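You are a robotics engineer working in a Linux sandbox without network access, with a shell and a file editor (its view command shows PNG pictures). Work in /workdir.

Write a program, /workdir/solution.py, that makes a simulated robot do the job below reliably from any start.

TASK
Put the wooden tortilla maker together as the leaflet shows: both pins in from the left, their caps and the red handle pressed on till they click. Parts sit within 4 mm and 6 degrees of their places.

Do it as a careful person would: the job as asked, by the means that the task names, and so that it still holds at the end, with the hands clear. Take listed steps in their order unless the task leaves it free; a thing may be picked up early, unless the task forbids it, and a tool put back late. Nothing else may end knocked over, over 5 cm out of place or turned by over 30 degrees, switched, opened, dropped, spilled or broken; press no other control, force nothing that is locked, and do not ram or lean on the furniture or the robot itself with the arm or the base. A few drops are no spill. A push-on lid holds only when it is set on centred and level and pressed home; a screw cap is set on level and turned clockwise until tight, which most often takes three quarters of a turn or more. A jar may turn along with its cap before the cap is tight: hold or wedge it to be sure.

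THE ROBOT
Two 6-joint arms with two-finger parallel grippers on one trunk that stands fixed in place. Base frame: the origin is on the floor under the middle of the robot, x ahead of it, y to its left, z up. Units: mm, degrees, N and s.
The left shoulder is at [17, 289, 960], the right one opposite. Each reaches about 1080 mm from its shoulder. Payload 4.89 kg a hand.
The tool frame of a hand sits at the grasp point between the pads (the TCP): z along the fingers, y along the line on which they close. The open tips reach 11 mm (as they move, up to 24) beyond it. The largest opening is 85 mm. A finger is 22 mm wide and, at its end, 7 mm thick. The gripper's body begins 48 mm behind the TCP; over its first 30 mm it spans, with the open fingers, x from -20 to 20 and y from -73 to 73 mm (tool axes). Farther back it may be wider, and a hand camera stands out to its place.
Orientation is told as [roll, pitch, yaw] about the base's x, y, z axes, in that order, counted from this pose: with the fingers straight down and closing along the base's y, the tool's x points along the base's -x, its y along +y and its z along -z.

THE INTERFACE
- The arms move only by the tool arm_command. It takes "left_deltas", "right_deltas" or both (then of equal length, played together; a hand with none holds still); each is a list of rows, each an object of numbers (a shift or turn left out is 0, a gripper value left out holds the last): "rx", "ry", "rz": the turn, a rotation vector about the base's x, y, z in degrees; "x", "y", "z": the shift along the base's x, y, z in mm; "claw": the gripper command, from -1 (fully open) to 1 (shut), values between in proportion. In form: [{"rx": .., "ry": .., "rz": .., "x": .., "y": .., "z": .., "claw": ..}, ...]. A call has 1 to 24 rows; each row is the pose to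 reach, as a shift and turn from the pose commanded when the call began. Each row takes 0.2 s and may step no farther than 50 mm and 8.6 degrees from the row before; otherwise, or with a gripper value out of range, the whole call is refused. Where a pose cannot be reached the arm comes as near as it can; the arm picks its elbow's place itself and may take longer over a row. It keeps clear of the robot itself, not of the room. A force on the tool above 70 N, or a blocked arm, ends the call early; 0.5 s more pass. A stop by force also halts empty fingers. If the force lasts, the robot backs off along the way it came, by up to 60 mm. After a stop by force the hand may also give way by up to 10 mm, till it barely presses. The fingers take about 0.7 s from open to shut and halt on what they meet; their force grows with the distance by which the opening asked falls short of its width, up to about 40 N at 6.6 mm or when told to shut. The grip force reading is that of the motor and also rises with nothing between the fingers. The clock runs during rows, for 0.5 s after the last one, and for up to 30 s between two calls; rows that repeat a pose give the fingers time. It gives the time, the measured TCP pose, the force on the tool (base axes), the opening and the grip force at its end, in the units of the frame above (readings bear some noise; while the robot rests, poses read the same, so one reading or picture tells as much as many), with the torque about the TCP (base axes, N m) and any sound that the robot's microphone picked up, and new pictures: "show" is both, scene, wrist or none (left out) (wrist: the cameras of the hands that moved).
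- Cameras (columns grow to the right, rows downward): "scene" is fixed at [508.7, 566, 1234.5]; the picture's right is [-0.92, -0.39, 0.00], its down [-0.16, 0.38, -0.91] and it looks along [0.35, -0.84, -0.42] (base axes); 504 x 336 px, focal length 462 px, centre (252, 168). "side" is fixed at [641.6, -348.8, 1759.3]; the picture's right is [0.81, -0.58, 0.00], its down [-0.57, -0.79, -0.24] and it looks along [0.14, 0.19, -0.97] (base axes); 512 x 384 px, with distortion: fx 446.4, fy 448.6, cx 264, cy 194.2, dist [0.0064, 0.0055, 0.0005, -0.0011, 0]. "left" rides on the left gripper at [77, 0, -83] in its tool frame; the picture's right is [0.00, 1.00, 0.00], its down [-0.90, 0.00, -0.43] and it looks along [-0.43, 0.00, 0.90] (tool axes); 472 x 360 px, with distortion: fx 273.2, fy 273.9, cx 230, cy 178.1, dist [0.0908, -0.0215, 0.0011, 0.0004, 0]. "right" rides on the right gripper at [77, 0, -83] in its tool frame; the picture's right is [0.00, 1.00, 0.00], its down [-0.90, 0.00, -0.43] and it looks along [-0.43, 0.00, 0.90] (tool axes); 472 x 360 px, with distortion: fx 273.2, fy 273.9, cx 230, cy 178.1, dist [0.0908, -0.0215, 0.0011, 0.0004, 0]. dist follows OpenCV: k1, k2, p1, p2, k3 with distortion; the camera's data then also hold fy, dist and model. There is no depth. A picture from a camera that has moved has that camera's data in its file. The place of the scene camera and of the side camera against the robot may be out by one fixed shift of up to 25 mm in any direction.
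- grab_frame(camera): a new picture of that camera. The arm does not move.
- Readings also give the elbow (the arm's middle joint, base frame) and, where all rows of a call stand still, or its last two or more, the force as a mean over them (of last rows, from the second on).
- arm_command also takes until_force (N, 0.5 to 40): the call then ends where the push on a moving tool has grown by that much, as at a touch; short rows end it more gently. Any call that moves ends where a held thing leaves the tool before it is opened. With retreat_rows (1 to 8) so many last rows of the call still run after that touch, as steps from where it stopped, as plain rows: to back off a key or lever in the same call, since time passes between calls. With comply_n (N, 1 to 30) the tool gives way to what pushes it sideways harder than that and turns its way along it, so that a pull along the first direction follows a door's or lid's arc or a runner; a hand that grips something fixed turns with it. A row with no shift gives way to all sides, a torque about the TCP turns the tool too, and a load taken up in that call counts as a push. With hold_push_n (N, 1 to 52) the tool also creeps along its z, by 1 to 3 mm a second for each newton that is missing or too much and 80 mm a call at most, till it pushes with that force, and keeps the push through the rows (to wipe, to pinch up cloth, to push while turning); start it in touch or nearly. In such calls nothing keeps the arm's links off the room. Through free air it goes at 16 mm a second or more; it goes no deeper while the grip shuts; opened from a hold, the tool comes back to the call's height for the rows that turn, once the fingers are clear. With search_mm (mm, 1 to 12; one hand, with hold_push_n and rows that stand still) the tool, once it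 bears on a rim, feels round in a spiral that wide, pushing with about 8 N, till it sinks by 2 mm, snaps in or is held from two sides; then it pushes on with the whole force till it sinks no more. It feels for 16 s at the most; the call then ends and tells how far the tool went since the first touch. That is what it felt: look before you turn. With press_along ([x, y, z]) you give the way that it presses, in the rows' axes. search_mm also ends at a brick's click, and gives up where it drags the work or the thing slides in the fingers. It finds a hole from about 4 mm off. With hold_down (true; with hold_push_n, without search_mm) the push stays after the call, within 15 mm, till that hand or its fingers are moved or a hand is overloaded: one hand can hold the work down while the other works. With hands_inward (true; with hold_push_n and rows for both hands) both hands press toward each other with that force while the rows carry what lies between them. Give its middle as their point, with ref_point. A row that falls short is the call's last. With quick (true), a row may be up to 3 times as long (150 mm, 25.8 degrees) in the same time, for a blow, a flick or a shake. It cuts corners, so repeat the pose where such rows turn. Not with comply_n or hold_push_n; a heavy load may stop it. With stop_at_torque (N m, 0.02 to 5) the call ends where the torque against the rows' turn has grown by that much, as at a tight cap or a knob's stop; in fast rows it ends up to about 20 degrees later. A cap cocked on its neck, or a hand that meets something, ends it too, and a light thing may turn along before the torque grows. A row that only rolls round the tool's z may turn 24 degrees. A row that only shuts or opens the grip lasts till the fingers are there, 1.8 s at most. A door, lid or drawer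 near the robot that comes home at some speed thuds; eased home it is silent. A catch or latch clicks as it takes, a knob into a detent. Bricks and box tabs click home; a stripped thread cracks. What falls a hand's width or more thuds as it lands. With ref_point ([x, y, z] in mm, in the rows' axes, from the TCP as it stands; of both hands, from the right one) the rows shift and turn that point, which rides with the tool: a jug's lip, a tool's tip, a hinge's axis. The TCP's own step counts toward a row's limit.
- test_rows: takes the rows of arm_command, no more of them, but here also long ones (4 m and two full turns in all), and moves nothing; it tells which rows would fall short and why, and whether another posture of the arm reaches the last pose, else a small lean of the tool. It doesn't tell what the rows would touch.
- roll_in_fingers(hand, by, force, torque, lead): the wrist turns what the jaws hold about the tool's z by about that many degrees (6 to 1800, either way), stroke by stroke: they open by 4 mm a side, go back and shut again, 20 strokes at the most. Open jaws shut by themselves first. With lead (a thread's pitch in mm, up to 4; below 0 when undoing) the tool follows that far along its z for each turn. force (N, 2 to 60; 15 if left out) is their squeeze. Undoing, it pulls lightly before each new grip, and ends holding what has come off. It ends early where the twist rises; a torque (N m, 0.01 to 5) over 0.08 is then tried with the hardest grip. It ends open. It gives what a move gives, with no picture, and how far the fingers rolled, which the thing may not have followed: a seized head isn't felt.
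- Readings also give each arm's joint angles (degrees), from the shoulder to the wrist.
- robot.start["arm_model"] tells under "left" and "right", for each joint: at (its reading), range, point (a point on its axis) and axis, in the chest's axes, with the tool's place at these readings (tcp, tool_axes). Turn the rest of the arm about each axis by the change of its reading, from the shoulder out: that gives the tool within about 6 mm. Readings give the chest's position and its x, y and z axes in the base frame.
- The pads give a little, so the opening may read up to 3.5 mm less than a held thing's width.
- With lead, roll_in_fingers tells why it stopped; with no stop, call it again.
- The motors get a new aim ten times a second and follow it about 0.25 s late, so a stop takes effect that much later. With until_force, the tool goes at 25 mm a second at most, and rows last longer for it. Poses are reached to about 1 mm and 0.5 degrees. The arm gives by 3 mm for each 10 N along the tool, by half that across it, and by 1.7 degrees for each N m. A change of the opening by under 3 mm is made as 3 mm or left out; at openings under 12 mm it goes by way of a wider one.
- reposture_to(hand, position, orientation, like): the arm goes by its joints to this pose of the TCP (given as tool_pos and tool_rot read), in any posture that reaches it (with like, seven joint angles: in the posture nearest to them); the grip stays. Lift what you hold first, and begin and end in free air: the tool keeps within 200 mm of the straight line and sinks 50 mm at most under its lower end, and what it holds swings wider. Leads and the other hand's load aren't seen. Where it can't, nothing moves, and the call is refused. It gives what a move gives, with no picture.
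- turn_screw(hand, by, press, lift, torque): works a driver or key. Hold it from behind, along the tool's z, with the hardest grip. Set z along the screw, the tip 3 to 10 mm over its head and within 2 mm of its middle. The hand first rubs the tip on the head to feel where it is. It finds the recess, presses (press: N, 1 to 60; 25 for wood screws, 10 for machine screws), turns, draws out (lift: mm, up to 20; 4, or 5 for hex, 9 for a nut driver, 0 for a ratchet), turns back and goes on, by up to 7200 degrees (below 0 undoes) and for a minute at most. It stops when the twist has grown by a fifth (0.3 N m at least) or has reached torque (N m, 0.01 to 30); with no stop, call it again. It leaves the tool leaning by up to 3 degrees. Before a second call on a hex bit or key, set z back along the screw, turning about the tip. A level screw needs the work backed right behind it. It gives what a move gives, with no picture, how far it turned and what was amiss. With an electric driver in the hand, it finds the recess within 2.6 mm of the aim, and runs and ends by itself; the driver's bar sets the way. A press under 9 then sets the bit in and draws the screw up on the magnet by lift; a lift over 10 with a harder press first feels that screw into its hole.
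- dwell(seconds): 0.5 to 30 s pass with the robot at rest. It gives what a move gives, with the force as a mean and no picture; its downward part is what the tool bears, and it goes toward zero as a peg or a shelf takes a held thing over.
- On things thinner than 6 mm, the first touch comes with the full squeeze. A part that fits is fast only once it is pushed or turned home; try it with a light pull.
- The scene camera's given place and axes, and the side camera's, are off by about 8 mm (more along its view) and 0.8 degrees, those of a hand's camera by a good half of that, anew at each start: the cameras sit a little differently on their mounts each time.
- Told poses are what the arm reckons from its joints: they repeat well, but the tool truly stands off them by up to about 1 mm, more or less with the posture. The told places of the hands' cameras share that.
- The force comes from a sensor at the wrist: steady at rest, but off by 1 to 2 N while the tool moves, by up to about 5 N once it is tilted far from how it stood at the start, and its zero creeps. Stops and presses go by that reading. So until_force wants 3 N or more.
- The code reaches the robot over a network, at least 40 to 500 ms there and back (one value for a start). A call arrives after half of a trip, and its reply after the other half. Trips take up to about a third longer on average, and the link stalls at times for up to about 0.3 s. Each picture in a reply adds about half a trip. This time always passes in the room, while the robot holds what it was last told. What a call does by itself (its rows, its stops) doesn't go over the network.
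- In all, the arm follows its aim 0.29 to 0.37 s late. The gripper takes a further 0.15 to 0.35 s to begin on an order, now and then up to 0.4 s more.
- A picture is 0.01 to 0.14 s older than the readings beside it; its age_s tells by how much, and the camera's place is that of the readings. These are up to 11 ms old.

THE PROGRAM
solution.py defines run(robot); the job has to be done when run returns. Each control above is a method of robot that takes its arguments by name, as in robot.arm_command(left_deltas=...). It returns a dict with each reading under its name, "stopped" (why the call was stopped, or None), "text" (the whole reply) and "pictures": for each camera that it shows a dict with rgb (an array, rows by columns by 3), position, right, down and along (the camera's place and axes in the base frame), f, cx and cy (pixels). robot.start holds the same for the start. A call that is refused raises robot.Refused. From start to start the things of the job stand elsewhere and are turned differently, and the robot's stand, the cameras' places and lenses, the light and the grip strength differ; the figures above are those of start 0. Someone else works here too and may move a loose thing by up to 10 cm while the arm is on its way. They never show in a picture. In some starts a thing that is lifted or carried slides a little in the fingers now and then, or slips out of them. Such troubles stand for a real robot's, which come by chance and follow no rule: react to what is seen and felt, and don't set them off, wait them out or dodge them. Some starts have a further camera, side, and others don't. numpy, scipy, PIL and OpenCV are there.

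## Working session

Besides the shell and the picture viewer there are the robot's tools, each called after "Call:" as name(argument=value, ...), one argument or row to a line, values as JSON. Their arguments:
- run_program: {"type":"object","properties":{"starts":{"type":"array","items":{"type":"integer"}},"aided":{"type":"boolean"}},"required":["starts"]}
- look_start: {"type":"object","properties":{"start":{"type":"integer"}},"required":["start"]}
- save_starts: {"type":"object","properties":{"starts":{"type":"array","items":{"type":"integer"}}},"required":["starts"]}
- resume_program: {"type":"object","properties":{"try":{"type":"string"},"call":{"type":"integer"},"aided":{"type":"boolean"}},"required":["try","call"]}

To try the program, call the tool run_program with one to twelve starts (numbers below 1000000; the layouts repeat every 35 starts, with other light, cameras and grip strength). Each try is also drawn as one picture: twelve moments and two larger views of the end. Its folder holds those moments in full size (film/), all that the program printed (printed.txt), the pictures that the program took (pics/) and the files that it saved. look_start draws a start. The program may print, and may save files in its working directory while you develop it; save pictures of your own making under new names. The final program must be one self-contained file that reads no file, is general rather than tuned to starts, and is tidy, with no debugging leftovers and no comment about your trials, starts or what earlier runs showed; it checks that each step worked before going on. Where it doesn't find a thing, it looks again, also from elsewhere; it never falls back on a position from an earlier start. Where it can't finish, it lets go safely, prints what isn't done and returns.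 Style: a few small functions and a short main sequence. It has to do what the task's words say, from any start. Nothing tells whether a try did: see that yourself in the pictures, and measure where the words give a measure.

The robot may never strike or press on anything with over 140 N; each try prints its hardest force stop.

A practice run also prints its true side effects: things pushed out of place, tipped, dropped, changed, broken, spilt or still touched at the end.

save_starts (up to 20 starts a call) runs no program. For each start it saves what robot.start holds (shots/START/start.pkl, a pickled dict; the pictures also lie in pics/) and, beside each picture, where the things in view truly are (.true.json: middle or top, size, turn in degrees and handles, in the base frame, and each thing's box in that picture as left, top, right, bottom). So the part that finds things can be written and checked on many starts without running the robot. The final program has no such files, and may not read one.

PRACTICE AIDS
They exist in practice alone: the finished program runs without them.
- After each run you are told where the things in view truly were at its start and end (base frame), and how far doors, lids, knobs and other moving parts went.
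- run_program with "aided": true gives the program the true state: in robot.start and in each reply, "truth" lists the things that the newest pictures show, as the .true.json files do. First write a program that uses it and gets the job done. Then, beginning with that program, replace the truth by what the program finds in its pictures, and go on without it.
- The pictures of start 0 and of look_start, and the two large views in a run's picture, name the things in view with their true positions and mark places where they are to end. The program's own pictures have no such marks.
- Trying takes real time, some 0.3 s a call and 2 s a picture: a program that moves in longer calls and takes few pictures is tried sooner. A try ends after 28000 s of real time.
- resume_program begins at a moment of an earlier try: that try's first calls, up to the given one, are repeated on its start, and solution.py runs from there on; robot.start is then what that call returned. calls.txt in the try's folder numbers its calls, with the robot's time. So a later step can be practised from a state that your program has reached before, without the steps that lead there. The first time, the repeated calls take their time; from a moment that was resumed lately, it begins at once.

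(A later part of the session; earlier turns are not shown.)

```bash
cd /workdir && cat src/50_find.py src/70_job.py
```

```text
# ---------------------------------------------------------------- finding parts on the table

CELL = 2.5
FOUND, SURE = 0.14, 0.63
SEARCH_LIMIT = (1150, 240)
LEAFLET_WIDTH = 430.0
LYING = {
    "bottom board": pose(), "top board": pose(), "block": pose(), "lever": pose(z=12), "cap": pose(z=9), "handle": pose(z=14),
    "long pin": pose(z=8.8, pitch=1.6), "short pin": pose(z=8.8, pitch=3.7),
    "tipped lever": pose(z=12), "tipped block": pose(), "tipped cap": pose(z=8.5),
}
SEARCH = {
    "bottom board": ((0, 180, 90, 270), 20), "top board": ((0, 90, 180, 270), 24), "block": ((0,), 7), "lever": ((0, 180), 10),
    "cap": ((0, 45, 90, 135), 7), "handle": ((0, 180), 7), "long pin": ((0,), 14), "short pin": ((0,), 14),
}


def lying(kind, x, y, yaw):
    return pose(x, y, TABLE, yaw=yaw) @ LYING[kind]


def silhouette(shape, to_cells, size):
    mask = np.zeros(size, np.uint8)
    for prism in shape.prisms:
        cv2.fillConvexPoly(mask, cv2.convexHull(np.int32(np.round(to_cells(prism.corners)[:, 1::-1] * 16))), 1, shift=4)
    return mask


def grown(mask, mm):
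    return cv2.distanceTransform(np.uint8(mask == 0), cv2.DIST_L2, 5) <= mm / CELL


def mean_over(image, mask):
    return cv2.filter2D(np.float32(image), -1, np.float32(mask / mask.sum()), borderType=cv2.BORDER_REPLICATE)


class TopView:
    """Pictures laid onto the table's plane, as maps of what each cell looks like."""

    def __init__(self, views, low, high, bodies=()):
        self.low = np.array(low, float)
        xy = np.stack(np.meshgrid(*(np.arange(a, b, CELL) for a, b in zip(low, high)), indexing="ij"), -1)
        self.xy, self.size = xy, xy.shape[:2]
        points = np.insert(xy, 2, TABLE + 9, axis=2)
        layers = np.array([self.layer(view, points, bodies) for view in views])
        count = np.isfinite(layers[..., 0]).sum(0)
        ranked = np.sort(layers, axis=0)
        middle = [np.take_along_axis(ranked, np.maximum(k, 0)[None, ..., None], 0)[0] for k in ((count - 1) // 2, count // 2)]
        self.seen = count > 0
        self.red_green, self.green_blue, self.light, self.darkness, self.detail = np.moveaxis(np.nan_to_num(np.mean(middle, axis=0)), -1, 0)

    @staticmethod
    def layer(view, points, bodies):
        uv, shown = view.project(points), view.shows_well(points.reshape(-1, 3), bodies).reshape(points.shape[:2])
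        log = np.log(view.rgb + 10)
        grey = log.mean(2)
        around = cv2.morphologyEx(cv2.GaussianBlur(grey, (0, 0), 1.5), cv2.MORPH_CLOSE, np.ones((41, 41), np.uint8))
        detail = abs(cv2.GaussianBlur(grey, (0, 0), 0.8) - cv2.GaussianBlur(grey, (0, 0), 2.5))
        maps = log[..., 0] - log[..., 1], log[..., 1] - log[..., 2], grey, around - grey, cv2.GaussianBlur(detail, (0, 0), 1.2)
        layer = np.dstack([view.sample(uv, cv2.GaussianBlur(m, (0, 0), 0.8)) for m in maps])
        plain = shown & (abs(layer[..., 0] + layer[..., 1]) < 0.4)
        if plain.any():
            layer -= np.median(layer[plain], axis=0)
        return np.where(shown[..., None], layer, np.nan)

    def cells(self, points):
        return (points[..., :2] - self.low) / CELL

    def covered(self, bodies):
        mask = np.zeros(self.size, bool)
        for b in bodies:
            mask |= silhouette(b.shape, lambda p: self.cells(apply(b.world(), p)), self.size) > 0
        return mask

    def likeness(self, kind):
        def ramp(value, start, end):
            return np.clip((value - start) / (end - start), 0, 1)
        warm, red = self.red_green + self.green_blue, self.red_green - self.green_blue
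        if kind == "handle":
            return ramp(red, 0.2, 0.6)
        if kind == "block":
            return ramp(self.red_green, 0.05, 0.2) * ramp(red, -0.02, 0.08)
        if kind == "cap":
            return ramp(self.darkness, 0.15, 0.6) * ramp(self.red_green, 0.25, 0.1)
        if kind in PIN_LENGTH:
            return ramp(self.detail, 0.004, 0.04) * ramp(warm, 0.35, 0.2)
        return ramp(warm, 0.12, 0.4) * ramp(red, 0.4, 0.2)

    def guesses(self, kind, taken, count):
        """The poses at which a part's outline best matches the map, away from the bodies already taken."""
        shape, free = SHAPES[kind], ~grown(self.covered(taken), 6) & self.seen & (self.xy < SEARCH_LIMIT).all(2)
        likeness = self.likeness(kind)
        half = int((shape.radius + 16) / CELL)
        yaws, scores = np.arange(0, 180, 45 if kind == "cap" else 4), []
        for yaw in yaws:
            inside = silhouette(shape, lambda p: apply(pose(yaw=yaw), p - shape.middle) / CELL + half, (2 * half + 1,) * 2)
            around = grown(inside, 14) & ~grown(inside, 4)
            scores.append(mean_over(likeness * free, inside) - mean_over(likeness * np.where(free, 1, 0.5), around))
        score, yaw = np.max(scores, axis=0) * free, yaws[np.argmax(scores, axis=0)]
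        peaks = np.argwhere((score == ndimage.maximum_filter(score, max(7, half // 2))) & (score > 0.2))
        peaks = sorted(map(tuple, peaks), key=lambda cell: -score[cell])[:count]
        return [(score[cell], self.xy[cell], yaw[cell]) for cell in peaks]

    def table_edge(self, before):
        """Where the table begins: the strongest line across the map that lies before the given x."""
        lines = self.likeness("long pin").mean(1) * (self.xy[:, 0, 0] < before)
        rise = np.gradient(ndimage.gaussian_filter1d(np.median(self.light, axis=1), 1.5))
        return self.xy[np.argmax(lines * (0.02 + abs(rise)) * self.seen.mean(1) ** 4), 0, 0]

    def table_end(self):
        """Where the table meets the wall: the strongest line along the map."""
        return self.xy[0, np.argmax(np.median(self.detail, axis=0)), 1]

    def leaflet(self, beyond, boards):
        """The leaflet's stand, from the bright line of its lower edge."""
        rise = np.clip(np.gradient(ndimage.gaussian_filter(self.light, 1), axis=0), -0.05, 0.05)
        rise = np.float32(rise * self.likeness("long pin") * ~grown(self.covered(boards), 15))
        best = -np.inf, None
        for yaw in range(-20, 21):
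            end = np.round(apply(pose(yaw=yaw), [0, LEAFLET_WIDTH / 2 / CELL, 0])[1::-1]).astype(int)
            line = cv2.line(np.zeros((201, 201), np.float32), 100 - end, 100 + end, 1)
            score = cv2.filter2D(rise, -1, line, borderType=cv2.BORDER_CONSTANT) * (self.xy[..., 0] > beyond)
            if score.max() > best[0]:
                best = score.max(), pose(*self.xy.reshape(-1, 2)[score.argmax()], TABLE, yaw=yaw)
        half = LEAFLET_WIDTH / 2 + 30
        return Body("leaflet", best[1], shape=Shape([Prism(1, -half, half, [(-10, 0), (130, 290), (300, 290), (300, 0)])], spacing=15))

    def clutter(self, known):
        """Large things on the table that are no part of the kit."""
        busy = np.max([self.likeness(kind) for kind in ("lever", "block", "long pin")], axis=0) > 0.6
        busy = ndimage.binary_fill_holes(busy & ~grown(self.covered(known), 20))
        labels, count = ndimage.label(grown(~grown(~busy, 13), 10))
        blobs = [np.float32(self.xy[labels == i + 1]) for i in range(count)]
        outlines = [cv2.approxPolyDP(cv2.convexHull(b), 3, True)[:, 0] for b in blobs if len(b) * CELL ** 2 > 11000]
        return [Body("clutter", pose(z=TABLE), shape=Shape([Prism(2, 0, 65, outline)], spacing=10)) for outline in outlines]


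def settle(views, body, others, span):
    """Fits a part that lies on the table by its edges; returns how well it matches."""
    turn = min(25.0, np.degrees(span / body.shape.radius))
    errors = [view.error.copy() for view in views]
    for share in () if body.kind in PIN_LENGTH else (1, 0.5):
        align(views, body, FLAT * [span, span, 0, 0, 0, turn] * share, others)
    fit(views, {body: FLAT * [3, 3, 0, 0, 0, turn]}, others)
    quality = match(views, body, others)
    for view, error in zip(views, errors):
        view.error = error
    body.T = lying(body.kind, *body.T[:2, 3], heading(body.T))
    return quality


def settle_around(views, body, others, span):
    """The same, begun anew from all sides for as long as the match is poor and that makes it better."""
    best, T = settle(views, body, others, span), body.T
    for x, y in [(-14, 0), (14, 0), (0, -14), (0, 14)] * 2:
        if best < (0.45 if body.kind in PIN_LENGTH else SURE):
            body.T = T @ pose(x, y)
            quality = settle(views, body, others, 10)
            if quality > best + 0.05:
                best, T = quality, body.T
    body.T = T
    return best


def settle_any_way(views, body, others, turns=(0,)):
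    """The same, both upright and tipped over; keeps the way in which outline and holes match best."""
    (x, y), yaw, found = body.T[:2, 3], heading(body.T), []
    doubt = 0.17 if body.name == "lever" else 0.04
    for kind, turn in [(body.name, turn) for turn in turns] + [("tipped " + body.name, 0)] * (body.name in UPRIGHT):
        body.becomes(kind, lying(kind, x, y, yaw + turn))
        quality = settle(views, body, others, 4)
        found.append((quality + match(views, body, others, rims_only=True) / 2 - doubt * (kind != body.name), quality, kind, body.T))
    log("  ways", *[f"{k}:{a:.2f}/{b:.2f}" for a, b, k, T in found])  #DBG
    _, quality, kind, T = max(found, key=lambda entry: entry[0])
    body.becomes(kind, T)
    return quality


def settle_pin(views, body, others, span):
    """The same for a pin that is too far away to show its outline."""
    for reach, turns in ((span, (0, 180)), (4, (0,))):
        quality = trace_pin(views, body, others, reach, turns) ** 2
        body.T = lying(body.kind, *body.T[:2, 3], heading(body.T))
    return quality


def find(body, views, top, others):
    """Sets a part's pose to its best supported place on the table; returns how well that is supported."""
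    found, (turns, span), is_pin = [(0.0, 0.0, body.T)], SEARCH[body.kind], body.kind in PIN_LENGTH

    def rank(likeness, quality):
        vlog("   ", body.kind, round(likeness, 2), round(quality, 2), body.T[:2, 3].round(), round(heading(body.T)))  #DBG
        found.append((likeness * quality, likeness, body.T))
        found.sort(key=lambda entry: -entry[0])

    for likeness, (x, y), yaw in top.guesses(body.kind, [b for b in others if body not in (b, b.on) and not b.hand], 4):
        for turn in turns if 0.8 * likeness > found[0][0] else ():
            body.T = lying(body.kind, *apply(pose(x, y, yaw=yaw + turn), -body.shape.middle)[:2], yaw + turn)
            rank(likeness, (settle_pin if is_pin else settle)(views, body, others, span))
    centre = pose(*body.shape.prisms[0].corners.mean(0))
    for (_, likeness, T), turn in [(found[0], turn) for turn in turns[1:]] + [(entry, 0) for entry in found[:4]]:
        if not is_pin and found[0][0] < SURE * likeness:
            body.T = T @ centre @ pose(yaw=turn) @ inverse(centre)
            rank(likeness, settle_around(views, body, others, 5))
    _, likeness, T = found[0]
    for turn, along in itertools.product(turns, range(-20, 21, 10)) if likeness and body.kind == "lever" else ():
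        body.T = T @ centre @ pose(along, yaw=turn) @ inverse(centre)
        rank(likeness, settle(views, body, others, 6))
    body.T = found[0][2]
    return found[0][0]


class Scene:
    """The parts of the kit and what else stands on the table."""

    AREA = (540, -720), (1220, 300)

    def __init__(self):
        self.parts = [Body(kind, None) for kind in ("bottom board", "top board", "lever", "handle", "block", "cap", "cap", "long pin", "short pin")]
        self.base = self.parts[0]
        self.fixtures, self.edge, self.wall = [], None, -np.inf

    @property
    def bodies(self):
        return [part for part in self.parts if part.T is not None] + self.fixtures

    def group(self, part):
        return [part] + [other for other in self.parts if other.on is part]

    def map_room(self, views):
        """Calibrates the cameras on the fingers and the boards, and finds the table's edge and what is in the way."""
        for side in ("left", "right"):
            find_mount([view for view in views if view.side == side])
        top, boards = TopView(views, *self.AREA), []
        for board in self.parts[:2]:
            if find(board, views, top, boards) < FOUND:
                return False
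            boards.append(board)
        fit(views, {board: FLAT * 5 for board in boards}, boards, (4, 3, 2, 2), calibrate=True)
        self.edge = top.table_edge(self.base.T[0, 3] - 110)
        self.wall = TopView(views, (self.edge + 20, -950), (self.edge + 200, -700)).table_end()
        self.fixtures = [Body("floor", pose(self.edge, 0, TABLE), shape=Shape([box(-400, 6, -1000, 600, -60, -50)], spacing=50)),
                         Body("wall", pose(0, self.wall, TABLE), shape=Shape([box(300, 1300, -50, 0, 0, 600)], spacing=200)),
                         top.leaflet(self.base.T[0, 3] + 60, boards)]
        self.fixtures += top.clutter(boards + self.fixtures)
        return True

    def find_on_table(self, part, views, top):
        """Sets the pose of a part, or takes it away if the part is missed. What was left half mounted stays so unless it shows elsewhere."""
        was, part.on = (part.T, part.on), None
        part.becomes(part.name, part.T)
        merit = find(part, views, top, self.bodies)
        log("found", part.kind, round(merit, 2), truth_error(part))  #DBG
        if merit < (0.4 if was[1] else FOUND):
            part.T, part.on = was if was[1] or part is self.base else (None, None)
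        elif part.name in UPRIGHT:
            settle_any_way(views, part, self.bodies)
        return merit >= FOUND

    def find_all(self, views):
        """Looks for the bottom board and for every part that is not yet home; tells whether all are found."""
        wanted = sorted((part for part in self.parts if not part.home), key=lambda part: bool(part.on))
        for part in wanted[1:]:
            part.T = part.T if part.on else None
        for thin in (False, True):
            top = TopView(views, *self.AREA, self.bodies if thin else ())
            for part in wanted:
                if (part.kind in PIN_LENGTH) == thin and not self.find_on_table(part, views, top) and part is self.base:
                    return False
        return all(part.T is not None for part in wanted)

    def gap(self, shape, T, ignore=()):
        """How far a shape at a pose stays from what stands on the table."""
        standing = [b for b in self.bodies if not b.hand and b not in ignore]
        return min([gap_between(shape, T, b.shape, b.world()) for b in standing], default=FAR)

    def has_room(self, part, T, margin):
        return apply(T, part.shape.corners)[:, 0].min() > self.edge + 2 * margin and self.gap(part.shape, T, self.group(part)) > margin


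# ---------------------------------------------------------------- the robot at work

REST = {"left": pose(540, 330, 1050) @ DOWN, "right": pose(540, -540, 1050) @ DOWN}
SURVEY = {
    "right": [(790, -150, 1000, 0, 30), (640, -330, 1030, -12, 0), (860, -330, 990, 5, -30), (860, -520, 990, 0, 25), (640, -560, 1030, -12, -20)],
    "left": [(620, -110, 1030, -12, -25), (790, 10, 1000, -5, -40), (660, 100, 1030, -8, 20)],
}


class Job:
    """Both arms, their cameras and the scene."""

    def __init__(self, robot):
        self.robot, self.readings, self.sounds, self.scene = robot, dict(robot.start), set(), Scene()
        self.left, self.right = self.arms = [Arm(robot, side, self.readings, self.sounds) for side in ("left", "right")]
        self.mounts = {arm.side: np.zeros(6) for arm in self.arms}
        self.survey_shifts, self.tries = itertools.cycle([(0, 0, 0), (-40, 50, -40), (-20, -50, -60)]), 0

    def other(self, arm):
        return self.right if arm is self.left else self.left

    def load(self, arm):
        return next((part for part in self.scene.parts if part.hand == arm.side), None)

    def heard_click(self):
        return any(word in sound for sound in self.sounds for word in ("snap", "click"))

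    def look(self, *arms):
        reply = arms[0].command([{"x": 0.0}] * 2, show="wrist", **{arm.side + "_deltas": [{"x": 0.0}] * 2 for arm in arms[1:]})
        tools, widths = {arm.side: arm.T for arm in self.arms}, {arm.side: max(arm.width, 0) for arm in self.arms}
        views = [View(reply["pictures"][arm.side], arm.side, self.mounts[arm.side], tools, widths) for arm in arms]
        for arm in arms:
            arm.trim(0.4)
        return views

    def is_free(self, arm, T, margin):
        """Whether the hand and its load would be clear of everything at a pose."""
        other, load = self.other(arm), self.load(arm)
        if load and (height_of(load.shape, T @ load.T) < margin or self.scene.gap(load.shape, T @ load.T) < margin):
            return False
        if arm.wall_gap(T) < margin - 12:
            return False
        return hand_fits(self.scene, T, arm.width, margin) and hands_apart(arm, T, arm.width, other, other.T, other.width, margin / 2)

    def routes(self, arm, goal):
        """Ways to a pose: straight, then over ever higher arches, which also swing away from the other arm."""
        start, away = arm.aimed, unit((arm.base - self.other(arm).base) * [0, 1, 0])
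        if not self.load(arm):
            yield arm.line(start, goal, 30, 8)
        for swing, rise in itertools.product((0, 120), (0, 25, 60, 110, 160)):
            level = min(max(start[2, 3], goal[2, 3]) + rise, TABLE + 320)
            over = [shifted(T, (level - T[2, 3]) * UP) for T in (start, goal)]
            corners = [start, over[0], *(shifted(T, swing * away) for T in over if swing), over[1], goal]
            path = [T for A, B in zip(corners, corners[1:]) for T in arm.line(A, B, 30, 8)]
            yield [arm.within_reach(T) for T in path[:-1]] + [goal]

    def free_route(self, arm, goal):
        for margin, path in ((margin, path) for margin in (12, 2) for path in self.routes(arm, goal)):
            steps = [T for A, B in zip([arm.T] + path, path) for T in arm.line(A, B, 12, 4)]
            near_end = [min(norm(T[:3, 3] - end[:3, 3]) for end in (arm.T, goal)) for T in steps]
            if all(self.is_free(arm, T, margin * min(1, d / 48) - 1) for T, d in zip(steps, near_end) if d > 1):
                return path
        return None

    def travel(self, arm, goal):
        """Takes the hand to a pose; out of a tight place it first rises gently."""
        arm.trim(0)
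        path = self.free_route(arm, goal)
        if not path and arm.T[2, 3] < TABLE + 130 and not self.is_free(arm, arm.T, 1):
            arm.move(arm.within_reach(shifted(arm.aimed, 40 * UP)), step=4, until_force=15)
            path = self.free_route(arm, goal)
        if not path:
            raise Trouble(f"the {arm.side} arm has no free way")
        if not arm.follow(path):
            raise Trouble(f"the {arm.side} arm was stopped on its way")

    def rest(self, *arms):
        for arm in arms:
            if norm(arm.T[:3, 3] - REST[arm.side][:3, 3]) > 20:
                self.travel(arm, REST[arm.side])

    def overview(self, shift=(0, 0, 0)):
        """Pictures of the whole table."""
        views = []
        for arm in (self.right, self.left):
            self.rest(self.other(arm))
            for x, y, z, pitch, yaw in SURVEY[arm.side]:
                self.travel(arm, shifted(pose(x, y, z, 0, pitch, yaw) @ DOWN, shift))
                if arm.width < 80:
                    arm.open_to(85)
                views += self.look(arm)
        return views

    def survey(self):
        """Finds all the parts; what is missed is looked for again from other places."""
        for shift in itertools.islice(self.survey_shifts, 3):
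            views = self.overview(shift)
            found = (self.scene.fixtures or self.scene.map_room(views)) and self.scene.find_all(views)
            snap(self, views, "survey")  #DBG
            if found:
                self.right.wall = self.scene.wall
                return
        raise Trouble("not all parts are to be seen")

    def vantage(self, arm, point, yaw, spread, tilt, least, avoid=()):
        """A new pose from which the hand's camera sees a point, looking about along the yaw and at about that tilt."""
        other, liked = self.other(arm), spread * (0, 0.7, -0.7)[self.tries % 3]
        options = itertools.product(np.linspace(-spread, spread, 9), (40, 30, 20, 10), (0, 35, 70, 120, 180), (0, 50, -50, 90, -90))
        for turn, lean, back, aside in sorted(options, key=lambda o: abs(o[0] - liked) + 1.5 * abs(o[1] - tilt) + o[2] / 2 + abs(o[3]) / 4):
            T = pose(*point, 0, -lean, yaw + turn) @ DOWN @ pose(0, aside, -least - back)
            eye = apply(T, CAMERA)
            if arm.slack(T) < 3 or norm(eye - apply(arm.T, CAMERA)) < 80:
                continue
            if not all(hands_apart(arm, T, 85, other, U, other.width + 10, 20) for U in (other.T, *avoid)):
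                continue
            screens = [(hand(round(other.width)), other.T)] + [(b.shape, b.world()) for b in self.scene.bodies if not b.hand]
            target = point + 22 * unit(eye - point)
            if hand_fits(self.scene, T, 85, 20) and not any(s.hides(apply(inverse(U), [target]), apply(inverse(U), eye))[0] for s, U in screens):
                log("vantage", arm.side, turn, lean, back, aside)  #DBG
                return T
        return None

    def watch(self, arm, *args, **options):
        """Takes the hand to a vantage, with the fingers out of the picture's middle; tells whether there is one."""
        T = self.vantage(arm, *args, **options)
        if T is not None:
            self.travel(arm, T)
            if arm.width < 80:
                arm.open_to(85)
        return T is not None
```

```bash
cd /workdir && sed -n 1,290p src/80_steps.py
```

```text
# ---------------------------------------------------------------- handling

HELD = np.array([1.0, 0.2, 0.6, 0.4, 0.8, 0.4])
SLID = np.array([8.0, 0.3, 6.0, 0.6, 10.0, 0.6])
PLAY = np.array([1.0, 3.0, 0, 0, 0, 2.0])
ASTRAY = np.array([4.0, 4.0, 4.0, 4.0, 4.0, 4.0])


def apart(part, A, B):
    return norm(apply(A, part.shape.corners) - apply(B, part.shape.corners)).max()


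def locate_base(job, views):
    """Makes sure that the bottom board is still about where it was, and refines its pose."""
    base, bodies = job.scene.base, job.scene.bodies
    was = base.T  #DBG
    align(views, base, FLAT * [6, 6, 0, 0, 0, 3], bodies)
    fit(views, {base: FLAT}, bodies)
    log("  base", delta(was, base.T), np.array([match([v], base, bodies) for v in views]))  #DBG
    if match(views, base, bodies) < 0.33:
        snap(job, views, "lost")  #DBG
        raise Trouble("the bottom board is no longer where it was")


def locate(job, views, part, usual, unusual):
    """Refines the pose of a held or mounted part, which may be farther off than usual; returns how well it matches."""
    base, bodies, before, found = job.scene.base, job.scene.bodies, part.T, []

    def refine(spread, doubt):
        fit(views, {part: spread, base: FLAT}, bodies)
        found.append((match(views, part, bodies) - doubt, part.T))
        part.T = before

    refine(usual, 0)
    align(views, part, unusual, bodies)
    refine(unusual, 0.08)
    for view in views[1:] if part.kind in PIN_LENGTH else ():
        fit([view], {part: unusual * [0, 0, 1, 0, 1, 0]}, bodies, (8, 8, 3))
        align(views, part, unusual * [1, 0, 0.25, 0, 0, 0], bodies)
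        refine(unusual, 0.05)
    quality, part.T = max(found, key=lambda f: f[0])
    log("  locate", part.kind, *[f"{q:.2f} " + (delta(pose(z=16), T @ inverse(before) @ pose(z=16)) if part.hand else delta(before, T)) for q, T in found])  #DBG
    snap(job, views, part.kind.replace(" ", ""))  #DBG
    return quality


def close_on(part, arm, T, grip, opening):
    """Brings the open fingers around a part and shuts them; returns the part's pose in the hand."""
    arm.open_to(opening)
    if not (arm.move(T @ pose(z=-28), step=20) and arm.move(T, step=4, until_force=6)):
        raise Trouble(f"the fingers met something at the {part.name}")
    arm.open_to(0)
    log("gripped", arm.width, arm.force, arm.readings[arm.side + "_grip_force"], delta(T, arm.T))  #DBG
    if not -4 < arm.width - grip.width < 2.5:
        raise Trouble(f"the fingers missed the {part.name}")
    return shifted(inverse(grip.T), (inverse(arm.T) @ T)[:3, 3] * [1, 0, 1])


def grasp(job, part, plan):
    """Checks from just above that the part is still in its place, and grips it; returns its pose in the hand."""
    arm, before, part.last_grip = plan.arm, part.world(), plan.grip
    log("plan", part.kind, plan.arm.side, delta(pose(), plan.grip.T @ DOWN), plan.opening, *[turn_between(pose(), T).round() for T in (plan.taken, plan.put)])  #DBG
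    job.rest(job.other(arm))
    job.travel(arm, arm.within_reach(before @ plan.taken @ plan.grip.T @ pose(0.25 * part.shape.radius * (not part.on), 0, -HOVER)))
    if arm.width < 60:
        arm.open_to(85)
    views = job.look(arm)
    if part.on:
        locate_base(job, views)
    quality = locate(job, views, part, PLAY, ASTRAY) if part.on else settle_around(views, part, job.scene.bodies, 5)
    log("hover", part.kind, round(quality, 2), delta(before, part.world()))  #DBG
    snap(job, views, "hover")  #DBG
    if quality < 0.22 or apart(part, before, part.world()) > 10:
        raise Trouble(f"the {part.name} is no longer where it was")
    return close_on(part, arm, part.world() @ plan.taken @ plan.grip.T, plan.grip, plan.opening)


def take(job, part, plan):
    held = grasp(job, part, plan)
    if not part.on:
        part.came_from = *part.T[:2, 3], heading(part.T)
    part.T, part.hand, part.on = held, plan.arm.side, None


def let_go(job, arm, on=None):
    """Opens the hand and draws it back; what it held now lies on the table or is mounted."""
    part = job.load(arm)
    if part:
        T = arm.T @ part.T
        part.hand, part.on, part.T = None, on, inverse(on.T) @ T if on else lying(part.kind, *T[:2, 3], heading(T))
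    arm.open_to(min(85, arm.width + 10))
    arm.move(arm.within_reach(arm.aimed @ pose(z=-50)), step=12)


def lead(job, arm, stops, force, step=2.0):
    """Leads the hand's load slowly through poses; returns how far it ends from the last. What slips out in its hole or slot is left there."""
    part = job.load(arm)
    tools = [arm.aimed] + [T @ inverse(part.T) for T in stops]
    arm.follow([T for A, B in zip(tools, tools[1:]) for T in arm.line(A, B, step, 1.5) + [B]], until_force=force)
    log("lead", delta(stops[-1], arm.T @ part.T), arm.force, arm.width)  #DBG
    if "left the tool" not in str(job.readings["stopped"]) and arm.width > 3:
        return norm(arm.T[:3, 3] - tools[-1][:3, 3])
    if job.scene.gap(part.shape, arm.T @ part.T) > 0.5:
        raise Trouble(f"the {part.name} has slipped out of the fingers")
    return 0


def put_down(job, arm, spot):
    job.travel(arm, shifted(spot, 30 * UP) @ inverse(job.load(arm).T))
    lead(job, arm, [shifted(spot, -2 * UP)], 4, 3)
    let_go(job, arm)


def present_grip(job, arm):
    return Grip(inverse(job.load(arm).T), arm.width, 0)


def places_to_lay(job, arm):
    """Poses in which the hand can lay down its load: where it came from, then on other free spots."""
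    part, yaws = job.load(arm), np.array([0, 45, -45, 90, -90, 135, -135, 180])
    home = [T for T in [lying(part.kind, *part.came_from)] if job.scene.has_room(part, T, 4)]
    for fall in (14, 35):
        for spot in itertools.chain(home, free_spots(job.scene, part, arm.T[:3, 3], heading(arm.T @ part.T) + yaws)):
            put = way_to_put(job.scene, arm, part, [shifted(spot, rise * UP) for rise in (fall + 16, fall)], present_grip(job, arm))
            if put is not None:
                yield spot @ put


def free_hands(job):
    for arm in filter(job.load, job.arms):
        spot = next(places_to_lay(job, arm), None)
        if spot is None:
            raise Trouble(f"there is no room to lay the {job.load(arm).name} down")
        put_down(job, arm, spot)


def hand_over(job, part):
    """Passes a tipped lever or block from hand to hand, which gives it a quarter turn."""
    plan, meeting, upright, grip = plan_handover(job.scene, job.arms, part)
    giver, taker = plan.arm, job.other(plan.arm)
    take(job, part, plan)
    job.travel(giver, meeting @ inverse(part.T))
    job.travel(taker, meeting @ upright @ grip.T @ pose(z=-HOVER))
    taker.open_to(60)
    if locate(job, job.look(taker, giver), part, HELD, SLID) < 0.3:
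        raise Trouble(f"the {part.name} has slipped in the fingers")
    part.becomes(part.name, close_on(part, taker, giver.T @ part.T @ upright @ grip.T, grip, 54))
    part.hand = taker.side
    let_go(job, giver)
    job.rest(giver)


def turn_upright(job, part):
    free_hands(job)
    if part.name == "cap":
        plan, upright = plan_tipping(job.scene, job.arms, part)
        take(job, part, plan)
        part.becomes(part.name, part.T @ upright)
    else:
        hand_over(job, part)
    free_hands(job)


def drag(job, part, plan, path):
    arm, held = plan.arm, grasp(job, part, plan)
    tools = [arm.aimed] + [T @ inverse(held) for T in path]
    arrived = arm.follow([T for A, B in zip(tools, tools[1:]) for T in arm.line(A, B, 40, 8)], until_force=30)
    log("dragged", delta(path[-1], arm.T @ held), arm.force, arm.width)  #DBG
    T = arm.T @ held
    part.T = lying(part.kind, *T[:2, 3], heading(T))
    let_go(job, arm)
    quality = settle_around(job.look(arm), part, job.scene.bodies, 15)
    log("slid", round(quality, 2), delta(T, part.T))  #DBG
    if not arrived or quality < 0.4:
        raise Trouble(f"the {part.name} did not slide all the way")


def slide(job, part, goals):
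    """Slides a part over the table, stretch by stretch, to the first of the goals that it can get to; tells whether there is one."""
    limit = min(MOUNTED.get(other.name, np.inf) for other in job.scene.parts if not other.home)
    options = at_hand(job.scene, holds(part, job.arms, limit), part)
    for plan, path in filter(None, (plan_drag(job.scene, options, part, goal) for goal in goals)) if options else ():
        log("drag", delta(pose(), path[-1]), part.kind)  #DBG
        for stretch in np.array_split(path, 1 + len(path) // 20):
            drag(job, part, plan, stretch)
        return True
    return False


def make_way(job, part, planner):
    """Slides a part, or else the bottom board, so that the planner finds a way, at best toward both hands; tells whether it can."""
    for thing in [part] * (not part.on) + [job.scene.base]:
        goals = [shifted(thing.T, np.r_[shift, 0]) for radius in (30, 55, 80, 110) for shift in ring(0, 0, radius, 12)]
        goals.sort(key=lambda T: norm(apply(T, thing.shape.middle)[:2] - SHARED) + (thing is not part) * norm((T - thing.T)[:3, 3]))
        if slide(job, thing, (T for T in goals if would_help(job.scene, thing, T, planner))):
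            return True
    return False


def pick_up(job, part, host, stops, arms):
    """Takes a part for its way onto a host, or does what must come before that. A weak grip is the last resort."""
    for limit in (WEAK, NO_LIFT):
        planner = functools.partial(plan_fetch, job.scene, job.arms, arms, part, host, stops, limit)
        plan, spot = planner() or (None, None)
        if plan:
            take(job, part, plan)
        if spot is not None:
            put_down(job, plan.arm, spot @ plan.put)
        if plan or make_way(job, part, planner):
            return
    raise Trouble(f"there is no way to take the {part.name} to its place")


def fetch(job, part, host, stops, arms):
    """Brings a part over its stops on a host, in two grips if need be; returns the arm and the stops as the part will pass them."""
    if part.kind != part.name:
        turn_upright(job, part)
    for _ in range(6):
        way = way_onto(host, stops)
        for arm in filter(job.load, arms):
            put = way_to_put(job.scene, arm, part, way, present_grip(job, arm), 0)
            if put is not None:
                job.travel(arm, way[0] @ put @ inverse(part.T))
                return arm, [T @ put for T in stops]
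        free_hands(job)
        pick_up(job, part, host, stops, arms)
    raise Trouble(f"the {part.name} does not get nearer to its place")


def locate_load(job, views, eyes):
    """Finds how a part sits in the hand. A thin pin is easily mistaken for a line behind it: if it seems to have slid, it is shown at two more heights."""
    arm, part = eyes[0], job.load(eyes[0])
    held, start = part.T, arm.aimed
    quality = locate(job, views, part, HELD, SLID)
    if part.kind == "lever" and job.tries < 4 and lacks_hole(views, part, job.scene.bodies):
        raise Trouble("the lever is not the right way round")
    if part.kind not in PIN_LENGTH or apart(part, held, part.T) < 3:
        return quality
    part.T = held
    for rise in (36, 18):
        arm.move(arm.within_reach(shifted(start, rise * UP)), step=9)
        views = views + job.look(*eyes)
    arm.move(start, step=9)
    return locate(job, views, part, HELD, SLID)


def aim(job, arm, host, stops, *sights):
    """Brings the hand's load to the first of its stops on a host, while the other hand's camera looks on."""
    part, other, goal = job.load(arm), job.other(arm), stops[0]
    avoid = [host.world() @ T @ inverse(part.T) for T in stops]
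    eyes = [arm] + [other] * any(job.watch(other, apply(host.world(), sight), 0, 70, 30, 110, avoid) for sight in sights)
    for _ in range(5):
        views = job.look(*eyes)
        locate_base(job, views)
        if host.on:
            locate(job, views, host, PLAY, 2 * PLAY)
        if locate_load(job, views, eyes) < 0.2 and (other in eyes or part.kind != "long pin"):
            raise Trouble(f"the {part.name} has slipped in the fingers")
        miss = apart(part, arm.T @ part.T, host.world() @ goal)
        log("aim", delta(host.world() @ goal, arm.T @ part.T))  #DBG
        if lead(job, arm, [host.world() @ goal], 5, 5) > 4:
            raise Trouble(f"the {part.name} met something")
        if miss < 3:
            return eyes
    raise Trouble(f"the {part.name} does not come to rest")


def enter(job, arm, host, stops, force):
    """Leads the hand's load through its stops on a host; where it catches, it is tried again a little to each side."""
    stops = [host.world() @ T for T in stops]
    way = unit(stops[-1][:3, 3] - stops[-2][:3, 3])
    u = stops[-1][:3, 1]
    v = np.cross(way, u)
    for offset in (0 * u, u, -u, v, -v):
        way_in = [shifted(T, 1.8 * offset) for T in stops]
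        if lead(job, arm, way_in, force) < 3.5:
            return
        lead(job, arm, way_in[-2:-1], force)
    raise Trouble(f"the {job.load(arm).kind} does not go into its place")


def check_seat(job, part, seat, eyes):
    """Looks whether a part that was just let go of sits at its seat on the bottom board."""
    views = job.look(*eyes)
    locate_base(job, views)
    part.T = seat
    quality = locate(job, views, part, PLAY, ASTRAY)
    log("CHECK", part.kind, round(quality, 2), delta(seat, part.T))  #DBG
```

```bash
cd /workdir && sed -n 291,530p src/80_steps.py; cat src/90_main.py src/95_debug.py
```

```text
    if quality < 0.25:
        part.T, part.on = None, None
    part.home = part.on and apart(part, seat, part.T) < 8 and (abs(part.T - seat)[:3, 3] < (2.6, 5, 3.5)).all()
    if not part.home:
        raise Trouble(f"the {part.name} does not sit right")


def bring_within_reach(job, part):
    """Slides the bottom board to where both hands can work on a pin or the handle."""
    scene, base = job.scene, job.scene.base
    places = list(itertools.product(range(int(scene.edge) + 180, 960, 20), range(-320, 40, 20), (0, -15, 15)))
    for _ in range(4):
        if suits(scene, job.arms, part, 15):
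            return
        free_hands(job)
        goals = (lying(base.kind, *place) for place in sorted(places, key=lambda p: norm(p[:2] - base.T[:2, 3]) + 4 * abs(p[2])))
        if not slide(job, base, (T for T in goals if would_help(scene, base, T, lambda: suits(scene, job.arms, part, 45)))):
            break
    raise Trouble("there is no room to work on the bottom board")


def stand_by(job, arm, contact, width, travel=25):
    """Puts the fingers just before a contact on the bottom board; returns where on the hand that contact will be."""
    other, contacts = job.other(arm), [job.scene.base.T @ contact @ pose(x) for x in (-6, travel)]
    for tool in ways_to_push(job.scene, arm, contacts, width, 0):
        if all(hands_apart(arm, T @ tool, width, other, other.T, other.width, 12) for T in contacts):
            job.travel(arm, contacts[0] @ tool @ pose(z=-45))
            arm.open_to(width)
            if not arm.move(contacts[0] @ tool, step=5, until_force=6):
                raise Trouble(f"the {arm.side} hand met something")
            return inverse(tool)
    raise Trouble(f"the {arm.side} hand cannot get at the work")


def hold_against(job, arm, contact, width):
    """Lays the fingers against the work, so that it cannot slide away from the other hand."""
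    finger = stand_by(job, arm, contact, width)
    if arm.move(shifted(arm.aimed, 14 * (arm.T @ finger)[:3, 0]), step=1.5, until_force=3):
        raise Trouble(f"the {arm.side} hand found nothing to hold against")
    log("touch", delta(job.scene.base.T @ contact, arm.T @ finger))  #DBG
    return finger


def step_back(arm, finger):
    arm.move(shifted(arm.aimed, -5 * (arm.T @ finger)[:3, 0]), step=3)
    log("  back", arm.side, delta(arm.aimed, arm.T), arm.force)  #DBG
    arm.move(arm.within_reach(arm.aimed @ pose(z=-50)), step=12)


def close_in(job, push):
    """Moves the right hand by a shift and the left one against it."""
    shares = np.r_[np.linspace(0, 1, 2 + int(norm(push) / 2))[1:], 1, 1]
    right, left = ([dict(zip("xyz", map(float, sign * share * push))) for share in shares] for sign in (1, -1))
    job.right.command(right, left_deltas=left)
    job.right.aimed, job.left.aimed = shifted(job.right.aimed, push), shifted(job.left.aimed, -push)


def press_till_click(job, part, left_finger, right_finger):
    """Both hands press toward each other, ever harder, till a part clicks home."""
    way, idle, total = (job.right.T @ right_finger)[:3, 0], job.right.force, 0
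    while not job.heard_click() and total < 36 and (idle - job.right.force) @ way < 54:
        close_in(job, 2.5 * way)
        total += 2.5
    log("  press", total, job.right.force, job.left.force, job.heard_click())  #DBG
    close_in(job, -total * way)
    step_back(job.left, left_finger)
    step_back(job.right, right_finger)
    part.home = job.heard_click()
    if not part.home:
        raise Trouble(f"the {part.name} does not click")


def look_at_ends(job, part):
    arm, views = min(job.arms, key=lambda a: norm(a.base - part.T[:3, 3])), []
    job.rest(job.other(arm))
    for turn in (0, 180):
        if any(job.watch(arm, part.T[:3, 3], heading(part.T) + turn, spread, 20, 55) for spread in (30, 60)):
            views += job.look(arm)
    quality = settle_any_way(views, part, job.scene.bodies, (0, 180)) if views else 0
    snap(job, views, "mouth")  #DBG
    if quality < 0.35:
        raise Trouble(f"the {part.name} is no longer where it was")


def find_mouth(job, part):
    """Looks into both ends of a cap or the handle to tell which one is open; a cap that stands on end is laid down first."""
    for _ in range(3):
        look_at_ends(job, part)
        if part.kind == part.name:
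            return
        turn_upright(job, part)
    raise Trouble("the cap does not stay on its side")


def seek_base(job, arm):
    """Looks for the bottom board around where it was; returns by how much it has moved."""
    base, before, views = job.scene.base, job.scene.base.T, []
    sights = [before[:3, 3] + (0, np.copysign(aside, arm.base[1]), 100) for aside in (0, 70, 140)]
    for turn in (-35, 35):
        if any(job.watch(arm, sight, np.degrees(arm.bearing(before @ DOWN)) + turn, 30, 20, 120) for sight in sights):
            views += job.look(arm)
    if not views or find(base, views, TopView(views, before[:2, 3] - 300, before[:2, 3] + 300), job.scene.bodies) < FOUND:
        base.T = before
    log("seek", delta(before, base.T))  #DBG
    snap(job, views, "seek")  #DBG
    return apart(base, before, base.T)


def hands_off(job):
    """Notes what has slipped out of the fingers, and draws empty hands back from the work."""
    job.left.command([{"x": 0.0}] * 4)
    for arm in job.arms:
        part = job.load(arm)
        if part and arm.width < 3:
            part.hand, part.T = None, None
        if not job.load(arm) and not hand_fits(job.scene, arm.T, arm.width, 15):
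            let_go(job, arm)


def recover(job):
    """After trouble: takes the hands off the work and finds out where things are now."""
    for part in job.scene.parts:
        part.shunned, part.last_grip = part.last_grip if job.tries > 1 else None, None
    hands_off(job)
    for arm in filter(job.load, job.arms):
        moved = seek_base(job, job.other(arm))
        job.rest(job.other(arm))
        if moved > 6:
            return
    free_hands(job)
    job.survey()


# ---------------------------------------------------------------- the steps of the leaflet

def corner_first(corner, rim_height, start, to_stop):
    """The way down into a tight slot: one corner dips in and finds its side, the other follows, and the part slides to the slot's stop."""
    tipped = pose(*corner, roll=-190 / corner[1]) @ inverse(pose(*corner))
    above, below = rim_height + 4, rim_height - 3
    return [pose(start, 0, above + 2), pose(0, 3, above) @ tipped, pose(0, 3, below) @ tipped, pose(0, -2, below) @ tipped,
            pose(0, -2.3, below), pose(0, -1.5, below - 3), pose(-to_stop, 0, below - 6), pose(-to_stop, 0, 1), pose(0.4 * to_stop, 0, -0.5)]


WAYS_DOWN = {"top board": corner_first((0, -30, 0), 24.9, -12, -2.2), "lever": corner_first((0, -12, -11.6), 27.6, 0, 2.5)}


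def lay_in(job, part):
    seat, base = SEATS[part.name], job.scene.base
    arm, stops = fetch(job, part, base, [seat @ T for T in WAYS_DOWN[part.name]], job.arms)
    eyes = aim(job, arm, base, stops, seat[:3, 3] + 15 * UP)
    if lead(job, arm, [base.T @ T for T in stops], 15) > 6:
        raise Trouble(f"the {part.name} does not go into its place")
    let_go(job, arm, base)
    check_seat(job, part, seat, eyes)


def set_block(job, block, top):
    seat, base = SEATS["block"], job.scene.base
    arm, stops = fetch(job, block, top, [shifted(seat, 22 * UP), seat], job.arms)
    eyes = aim(job, arm, top, stops, seat[:3, 3] + 15 * UP)
    goal, pushes = top.world() @ stops[-1], [{"search_mm": 4}, {}]
    lead(job, arm, [goal], 6)
    while (arm.T @ block.T - goal)[2, 3] > 4:
        if not pushes:
            raise Trouble("the block does not go onto its dowels")
        arm.command([{"x": 0.0}] * 4, hold_push_n=10, press_along=[0, 0, -1], **pushes.pop())
        arm.trim(1)
        log("search", len(pushes), delta(goal, arm.T @ block.T), arm.force)  #DBG
    let_go(job, arm, base)
    check_seat(job, block, top.T @ stops[-1], eyes)


def insert_pin(job, pin):
    seat, length, left, right, base = SEATS[pin.kind], PIN_LENGTH[pin.kind], job.left, job.right, job.scene.base
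    bring_within_reach(job, pin)
    if not pin.on:
        _, stops = fetch(job, pin, base, [seat @ pose(-length - 20), seat @ pose(42 - length)], [left])
        aim(job, left, base, stops, *(apply(seat, (x, 0, 0)) for x in (40 - length / 2, 0, 40)))
    backing = hold_against(job, right, far_side_of(seat), 14)
    if not pin.on:
        enter(job, left, base, stops, np.clip(0.55 * job.readings["left_grip_force"], 13, 20))
        let_go(job, left, base)
    out = length - 8
    pin.T = seat @ pose(-out)
    finger = stand_by(job, left, shifted(seat @ pose(-out - HEAD - 4), -UP), 0, out + 10)
    way = (base.T @ seat)[:3, 0]
    for force in (10, 20, 30):
        left.move(shifted(left.aimed, (out + 14) * way), step=3, until_force=force)
        out = (right.T @ backing - left.T @ finger)[:3, 3] @ way - 2 * seat[1, 3] - HEAD
        log("out", round(out, 1), left.force, right.force)  #DBG
        pin.T = seat @ pose(-max(out, 0))
        if out < 2:
            break
    step_back(left, finger)
    step_back(right, backing)
    pin.home = abs(out) < 3
    if out < -HEAD / 2:
        pin.T, pin.on = None, None
    if not pin.home:
        raise Trouble(f"the {pin.kind} does not go all the way in")


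def cap_pin(job, pin):
    seat, left, right, base = far_side_of(SEATS[pin.kind]) @ pose(-9), job.left, job.right, job.scene.base
    bring_within_reach(job, pin)
    caps = [part for part in job.scene.parts if part.name == "cap" and not part.home]
    cap = job.load(right) or min(caps, key=lambda part: norm((part.world() - base.T @ seat)[:3, 3]))
    if not cap.on:
        if not cap.hand:
            find_mouth(job, cap)
        _, stops = fetch(job, cap, base, [seat @ pose(-18), seat], [right])
        aim(job, right, base, stops, seat[:3, 3])
    backing = hold_against(job, left, pin.T @ pose(-HEAD), 0)
    if not cap.on:
        job.sounds.clear()
        enter(job, right, base, stops, 15)
        let_go(job, right, base)
    finger = hold_against(job, right, seat @ pose(-9.5), 0)
    press_till_click(job, cap, backing, finger)


def fit_handle(job, handle, lever):
    seat, left, right, base = SEATS["handle"], job.left, job.right, job.scene.base
    bring_within_reach(job, handle)
    if not handle.on:
        if not handle.hand:
            find_mouth(job, handle)
        _, stops = fetch(job, handle, lever, [seat @ pose(-33), seat], [right])
        aim(job, right, lever, stops, (-200, 0, 0))
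        job.sounds.clear()
        enter(job, right, lever, stops, 8)
        let_go(job, right, base)
    job.rest(left)
    backing = hold_against(job, right, BEHIND_BAR, ASTRIDE)
    finger = hold_against(job, left, lever.T @ HANDLE_END, 0)
    press_till_click(job, handle, finger, backing)


def attempt(job, step, *parts):
    """Does a step; after trouble it finds out how things stand and tries again."""
    for job.tries in range(8):
        try:
            if job.tries:
                recover(job)
            return step(job, *parts)
        except (Trouble, job.robot.Refused) as trouble:
            log("TROUBLE", trouble, STATE["calls"])  #DBG
            checkpoint(job, f"t{STATE['calls']}")  #DBG
            reason = trouble
    raise Trouble(reason)


def stand_clear(job):
    """Lays down what the hands hold and takes them away from the work."""
    for action in (hands_off, free_hands, lambda job: job.rest(job.left), lambda job: job.rest(job.right)):
        try:
            action(job)
        except (Trouble, job.robot.Refused) as trouble:
            print(f"While standing clear, {trouble}.")


def leaflet(scene):
    _, top, lever, handle, block, _, _, long_pin, short_pin = scene.parts
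    return [
        ("finding the parts", Job.survey),
        ("the top board", lay_in, top),
        ("the long pin", insert_pin, long_pin),
        ("the long pin's cap", cap_pin, long_pin),
        ("the block", set_block, block, top),
        ("bringing the fork within reach", bring_within_reach, short_pin),
        ("the lever", lay_in, lever),
        ("the short pin", insert_pin, short_pin),
        ("the short pin's cap", cap_pin, short_pin),
        ("the handle", fit_handle, handle, lever),
    ]


def run(robot):
    job = Job(robot)
    job = STATE["job"] = STATE["restore"](robot) if "restore" in STATE else job  #DBG
    steps = leaflet(job.scene)
    steps = steps[STATE.get("first", 0):STATE.get("last", 99)]  #DBG
    try:
        while steps:
            checkpoint(job, str([s[0] for s in leaflet(job.scene)].index(steps[0][0])))  #DBG
            attempt(job, *steps[0][1:])
            steps.pop(0)
        print("The tortilla maker is put together.")
    except Trouble as trouble:
        print(f"Stopped because {trouble}. Not done: {', '.join(step[0] for step in steps)}.")
    stand_clear(job)


import pickle, time, os  #DBG
np.set_printoptions(precision=2, suppress=True, linewidth=200)  #DBG
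STATE = {"n": 0, "job": None}  #DBG
def log(*a):  #DBG
    print(f"[{STATE['job'].readings['time_s']:.0f}]", *a, file=open("log.txt", "a"))  #DBG
    if a[0] == "TROUBLE": print(f"[{STATE['job'].readings['time_s']:.0f}]", *a[1:])  #DBG
def vlog(*a): pass  #DBG
def truth_error(p): return "" if p.T is None else (p.T[:2, 3].round(), round(heading(p.T)))  #DBG
def delta(A, B): M = inverse(A) @ B; return "(" + " ".join(f"{v:.1f}" for v in M[:3, 3]) + " | " + " ".join(f"{v:.1f}" for v in turn_between(np.eye(4), M)) + ")"  #DBG
def sounds(job): return [l for l in job.readings["text"].split("\n") if not l.startswith(("left_", "right_", "time_s", "chest", "left joints", "right joints", "truth", "stops so far"))]  #DBG
def keep_views(job, views): pass  #DBG
def part_state(job): return [(p.kind, p.T, p.hand, (p.on is not None) + bool(p.home)) for p in job.scene.parts]  #DBG
def snap(job, views, label):  #DBG
    STATE["n"] += 1  #DBG
    pickle.dump(([(v.picture, v.side, v.mount, v.tools, {a.side: max(a.width, 0) for a in job.arms}, v.error) for v in views], part_state(job), job.readings.get("truth")), open(f"s{STATE['n']:03d}_{label}.pkl", "wb"))  #DBG
def checkpoint(job, label):  #DBG
    log("CHECKPOINT", label, STATE.get("calls"))  #DBG
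    pickle.dump((part_state(job), job.mounts, [(b.kind, b.T, [vars(p) for p in b.shape.prisms]) for b in job.scene.fixtures], job.robot.start.get("arm_model")), open(f"cp_{label}.pkl", "wb"))  #DBG
def restore(robot, path, calls=0):  #DBG
    STATE["calls"] = calls  #DBG
    parts, mounts, fixtures, model = pickle.load(open(path, "rb"))  #DBG
    robot.start["arm_model"] = model  #DBG
    job = STATE["job"] = Job(robot); job.mounts = mounts  #DBG
    for p, (k, T, h, on) in zip(job.scene.parts, parts): p.T, p.hand, p.on, p.home = T, h, job.scene.base if on else None, on == 2  #DBG
    for k, T, ps in fixtures:  #DBG
        prisms = [Prism.__new__(Prism) for _ in ps]  #DBG
        for p, v in zip(prisms, ps): vars(p).update(v)  #DBG
        job.scene.fixtures.append(Body(k, T, shape=Shape(prisms, spacing=15)))  #DBG
    job.scene.edge = job.scene.fixtures[0].T[0, 3]  #DBG
    job.scene.wall = job.right.wall = next((b.T[1, 3] for b in job.scene.fixtures if b.kind == "wall"), -772.5)  #DBG
    for p, (k, T, h, on) in zip(job.scene.parts, parts): p.becomes(k, p.T); p.came_from = (0, 0, 0)  #DBG
    if "cp_t" in path: recover(job)  #DBG
    return job  #DBG
def note(arm, rows, options, reply):  #DBG
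    STATE["calls"] = STATE.get("calls", 0) + 1  #DBG
    extra = sounds(STATE["job"])  #DBG
    if extra or reply["stopped"]: log("  !", arm.side, [e.replace("the force on the tool changed by as much as was asked; the commanded pose now lies on the row's line, as far along as the tool got", "UF") for e in extra])  #DBG
```

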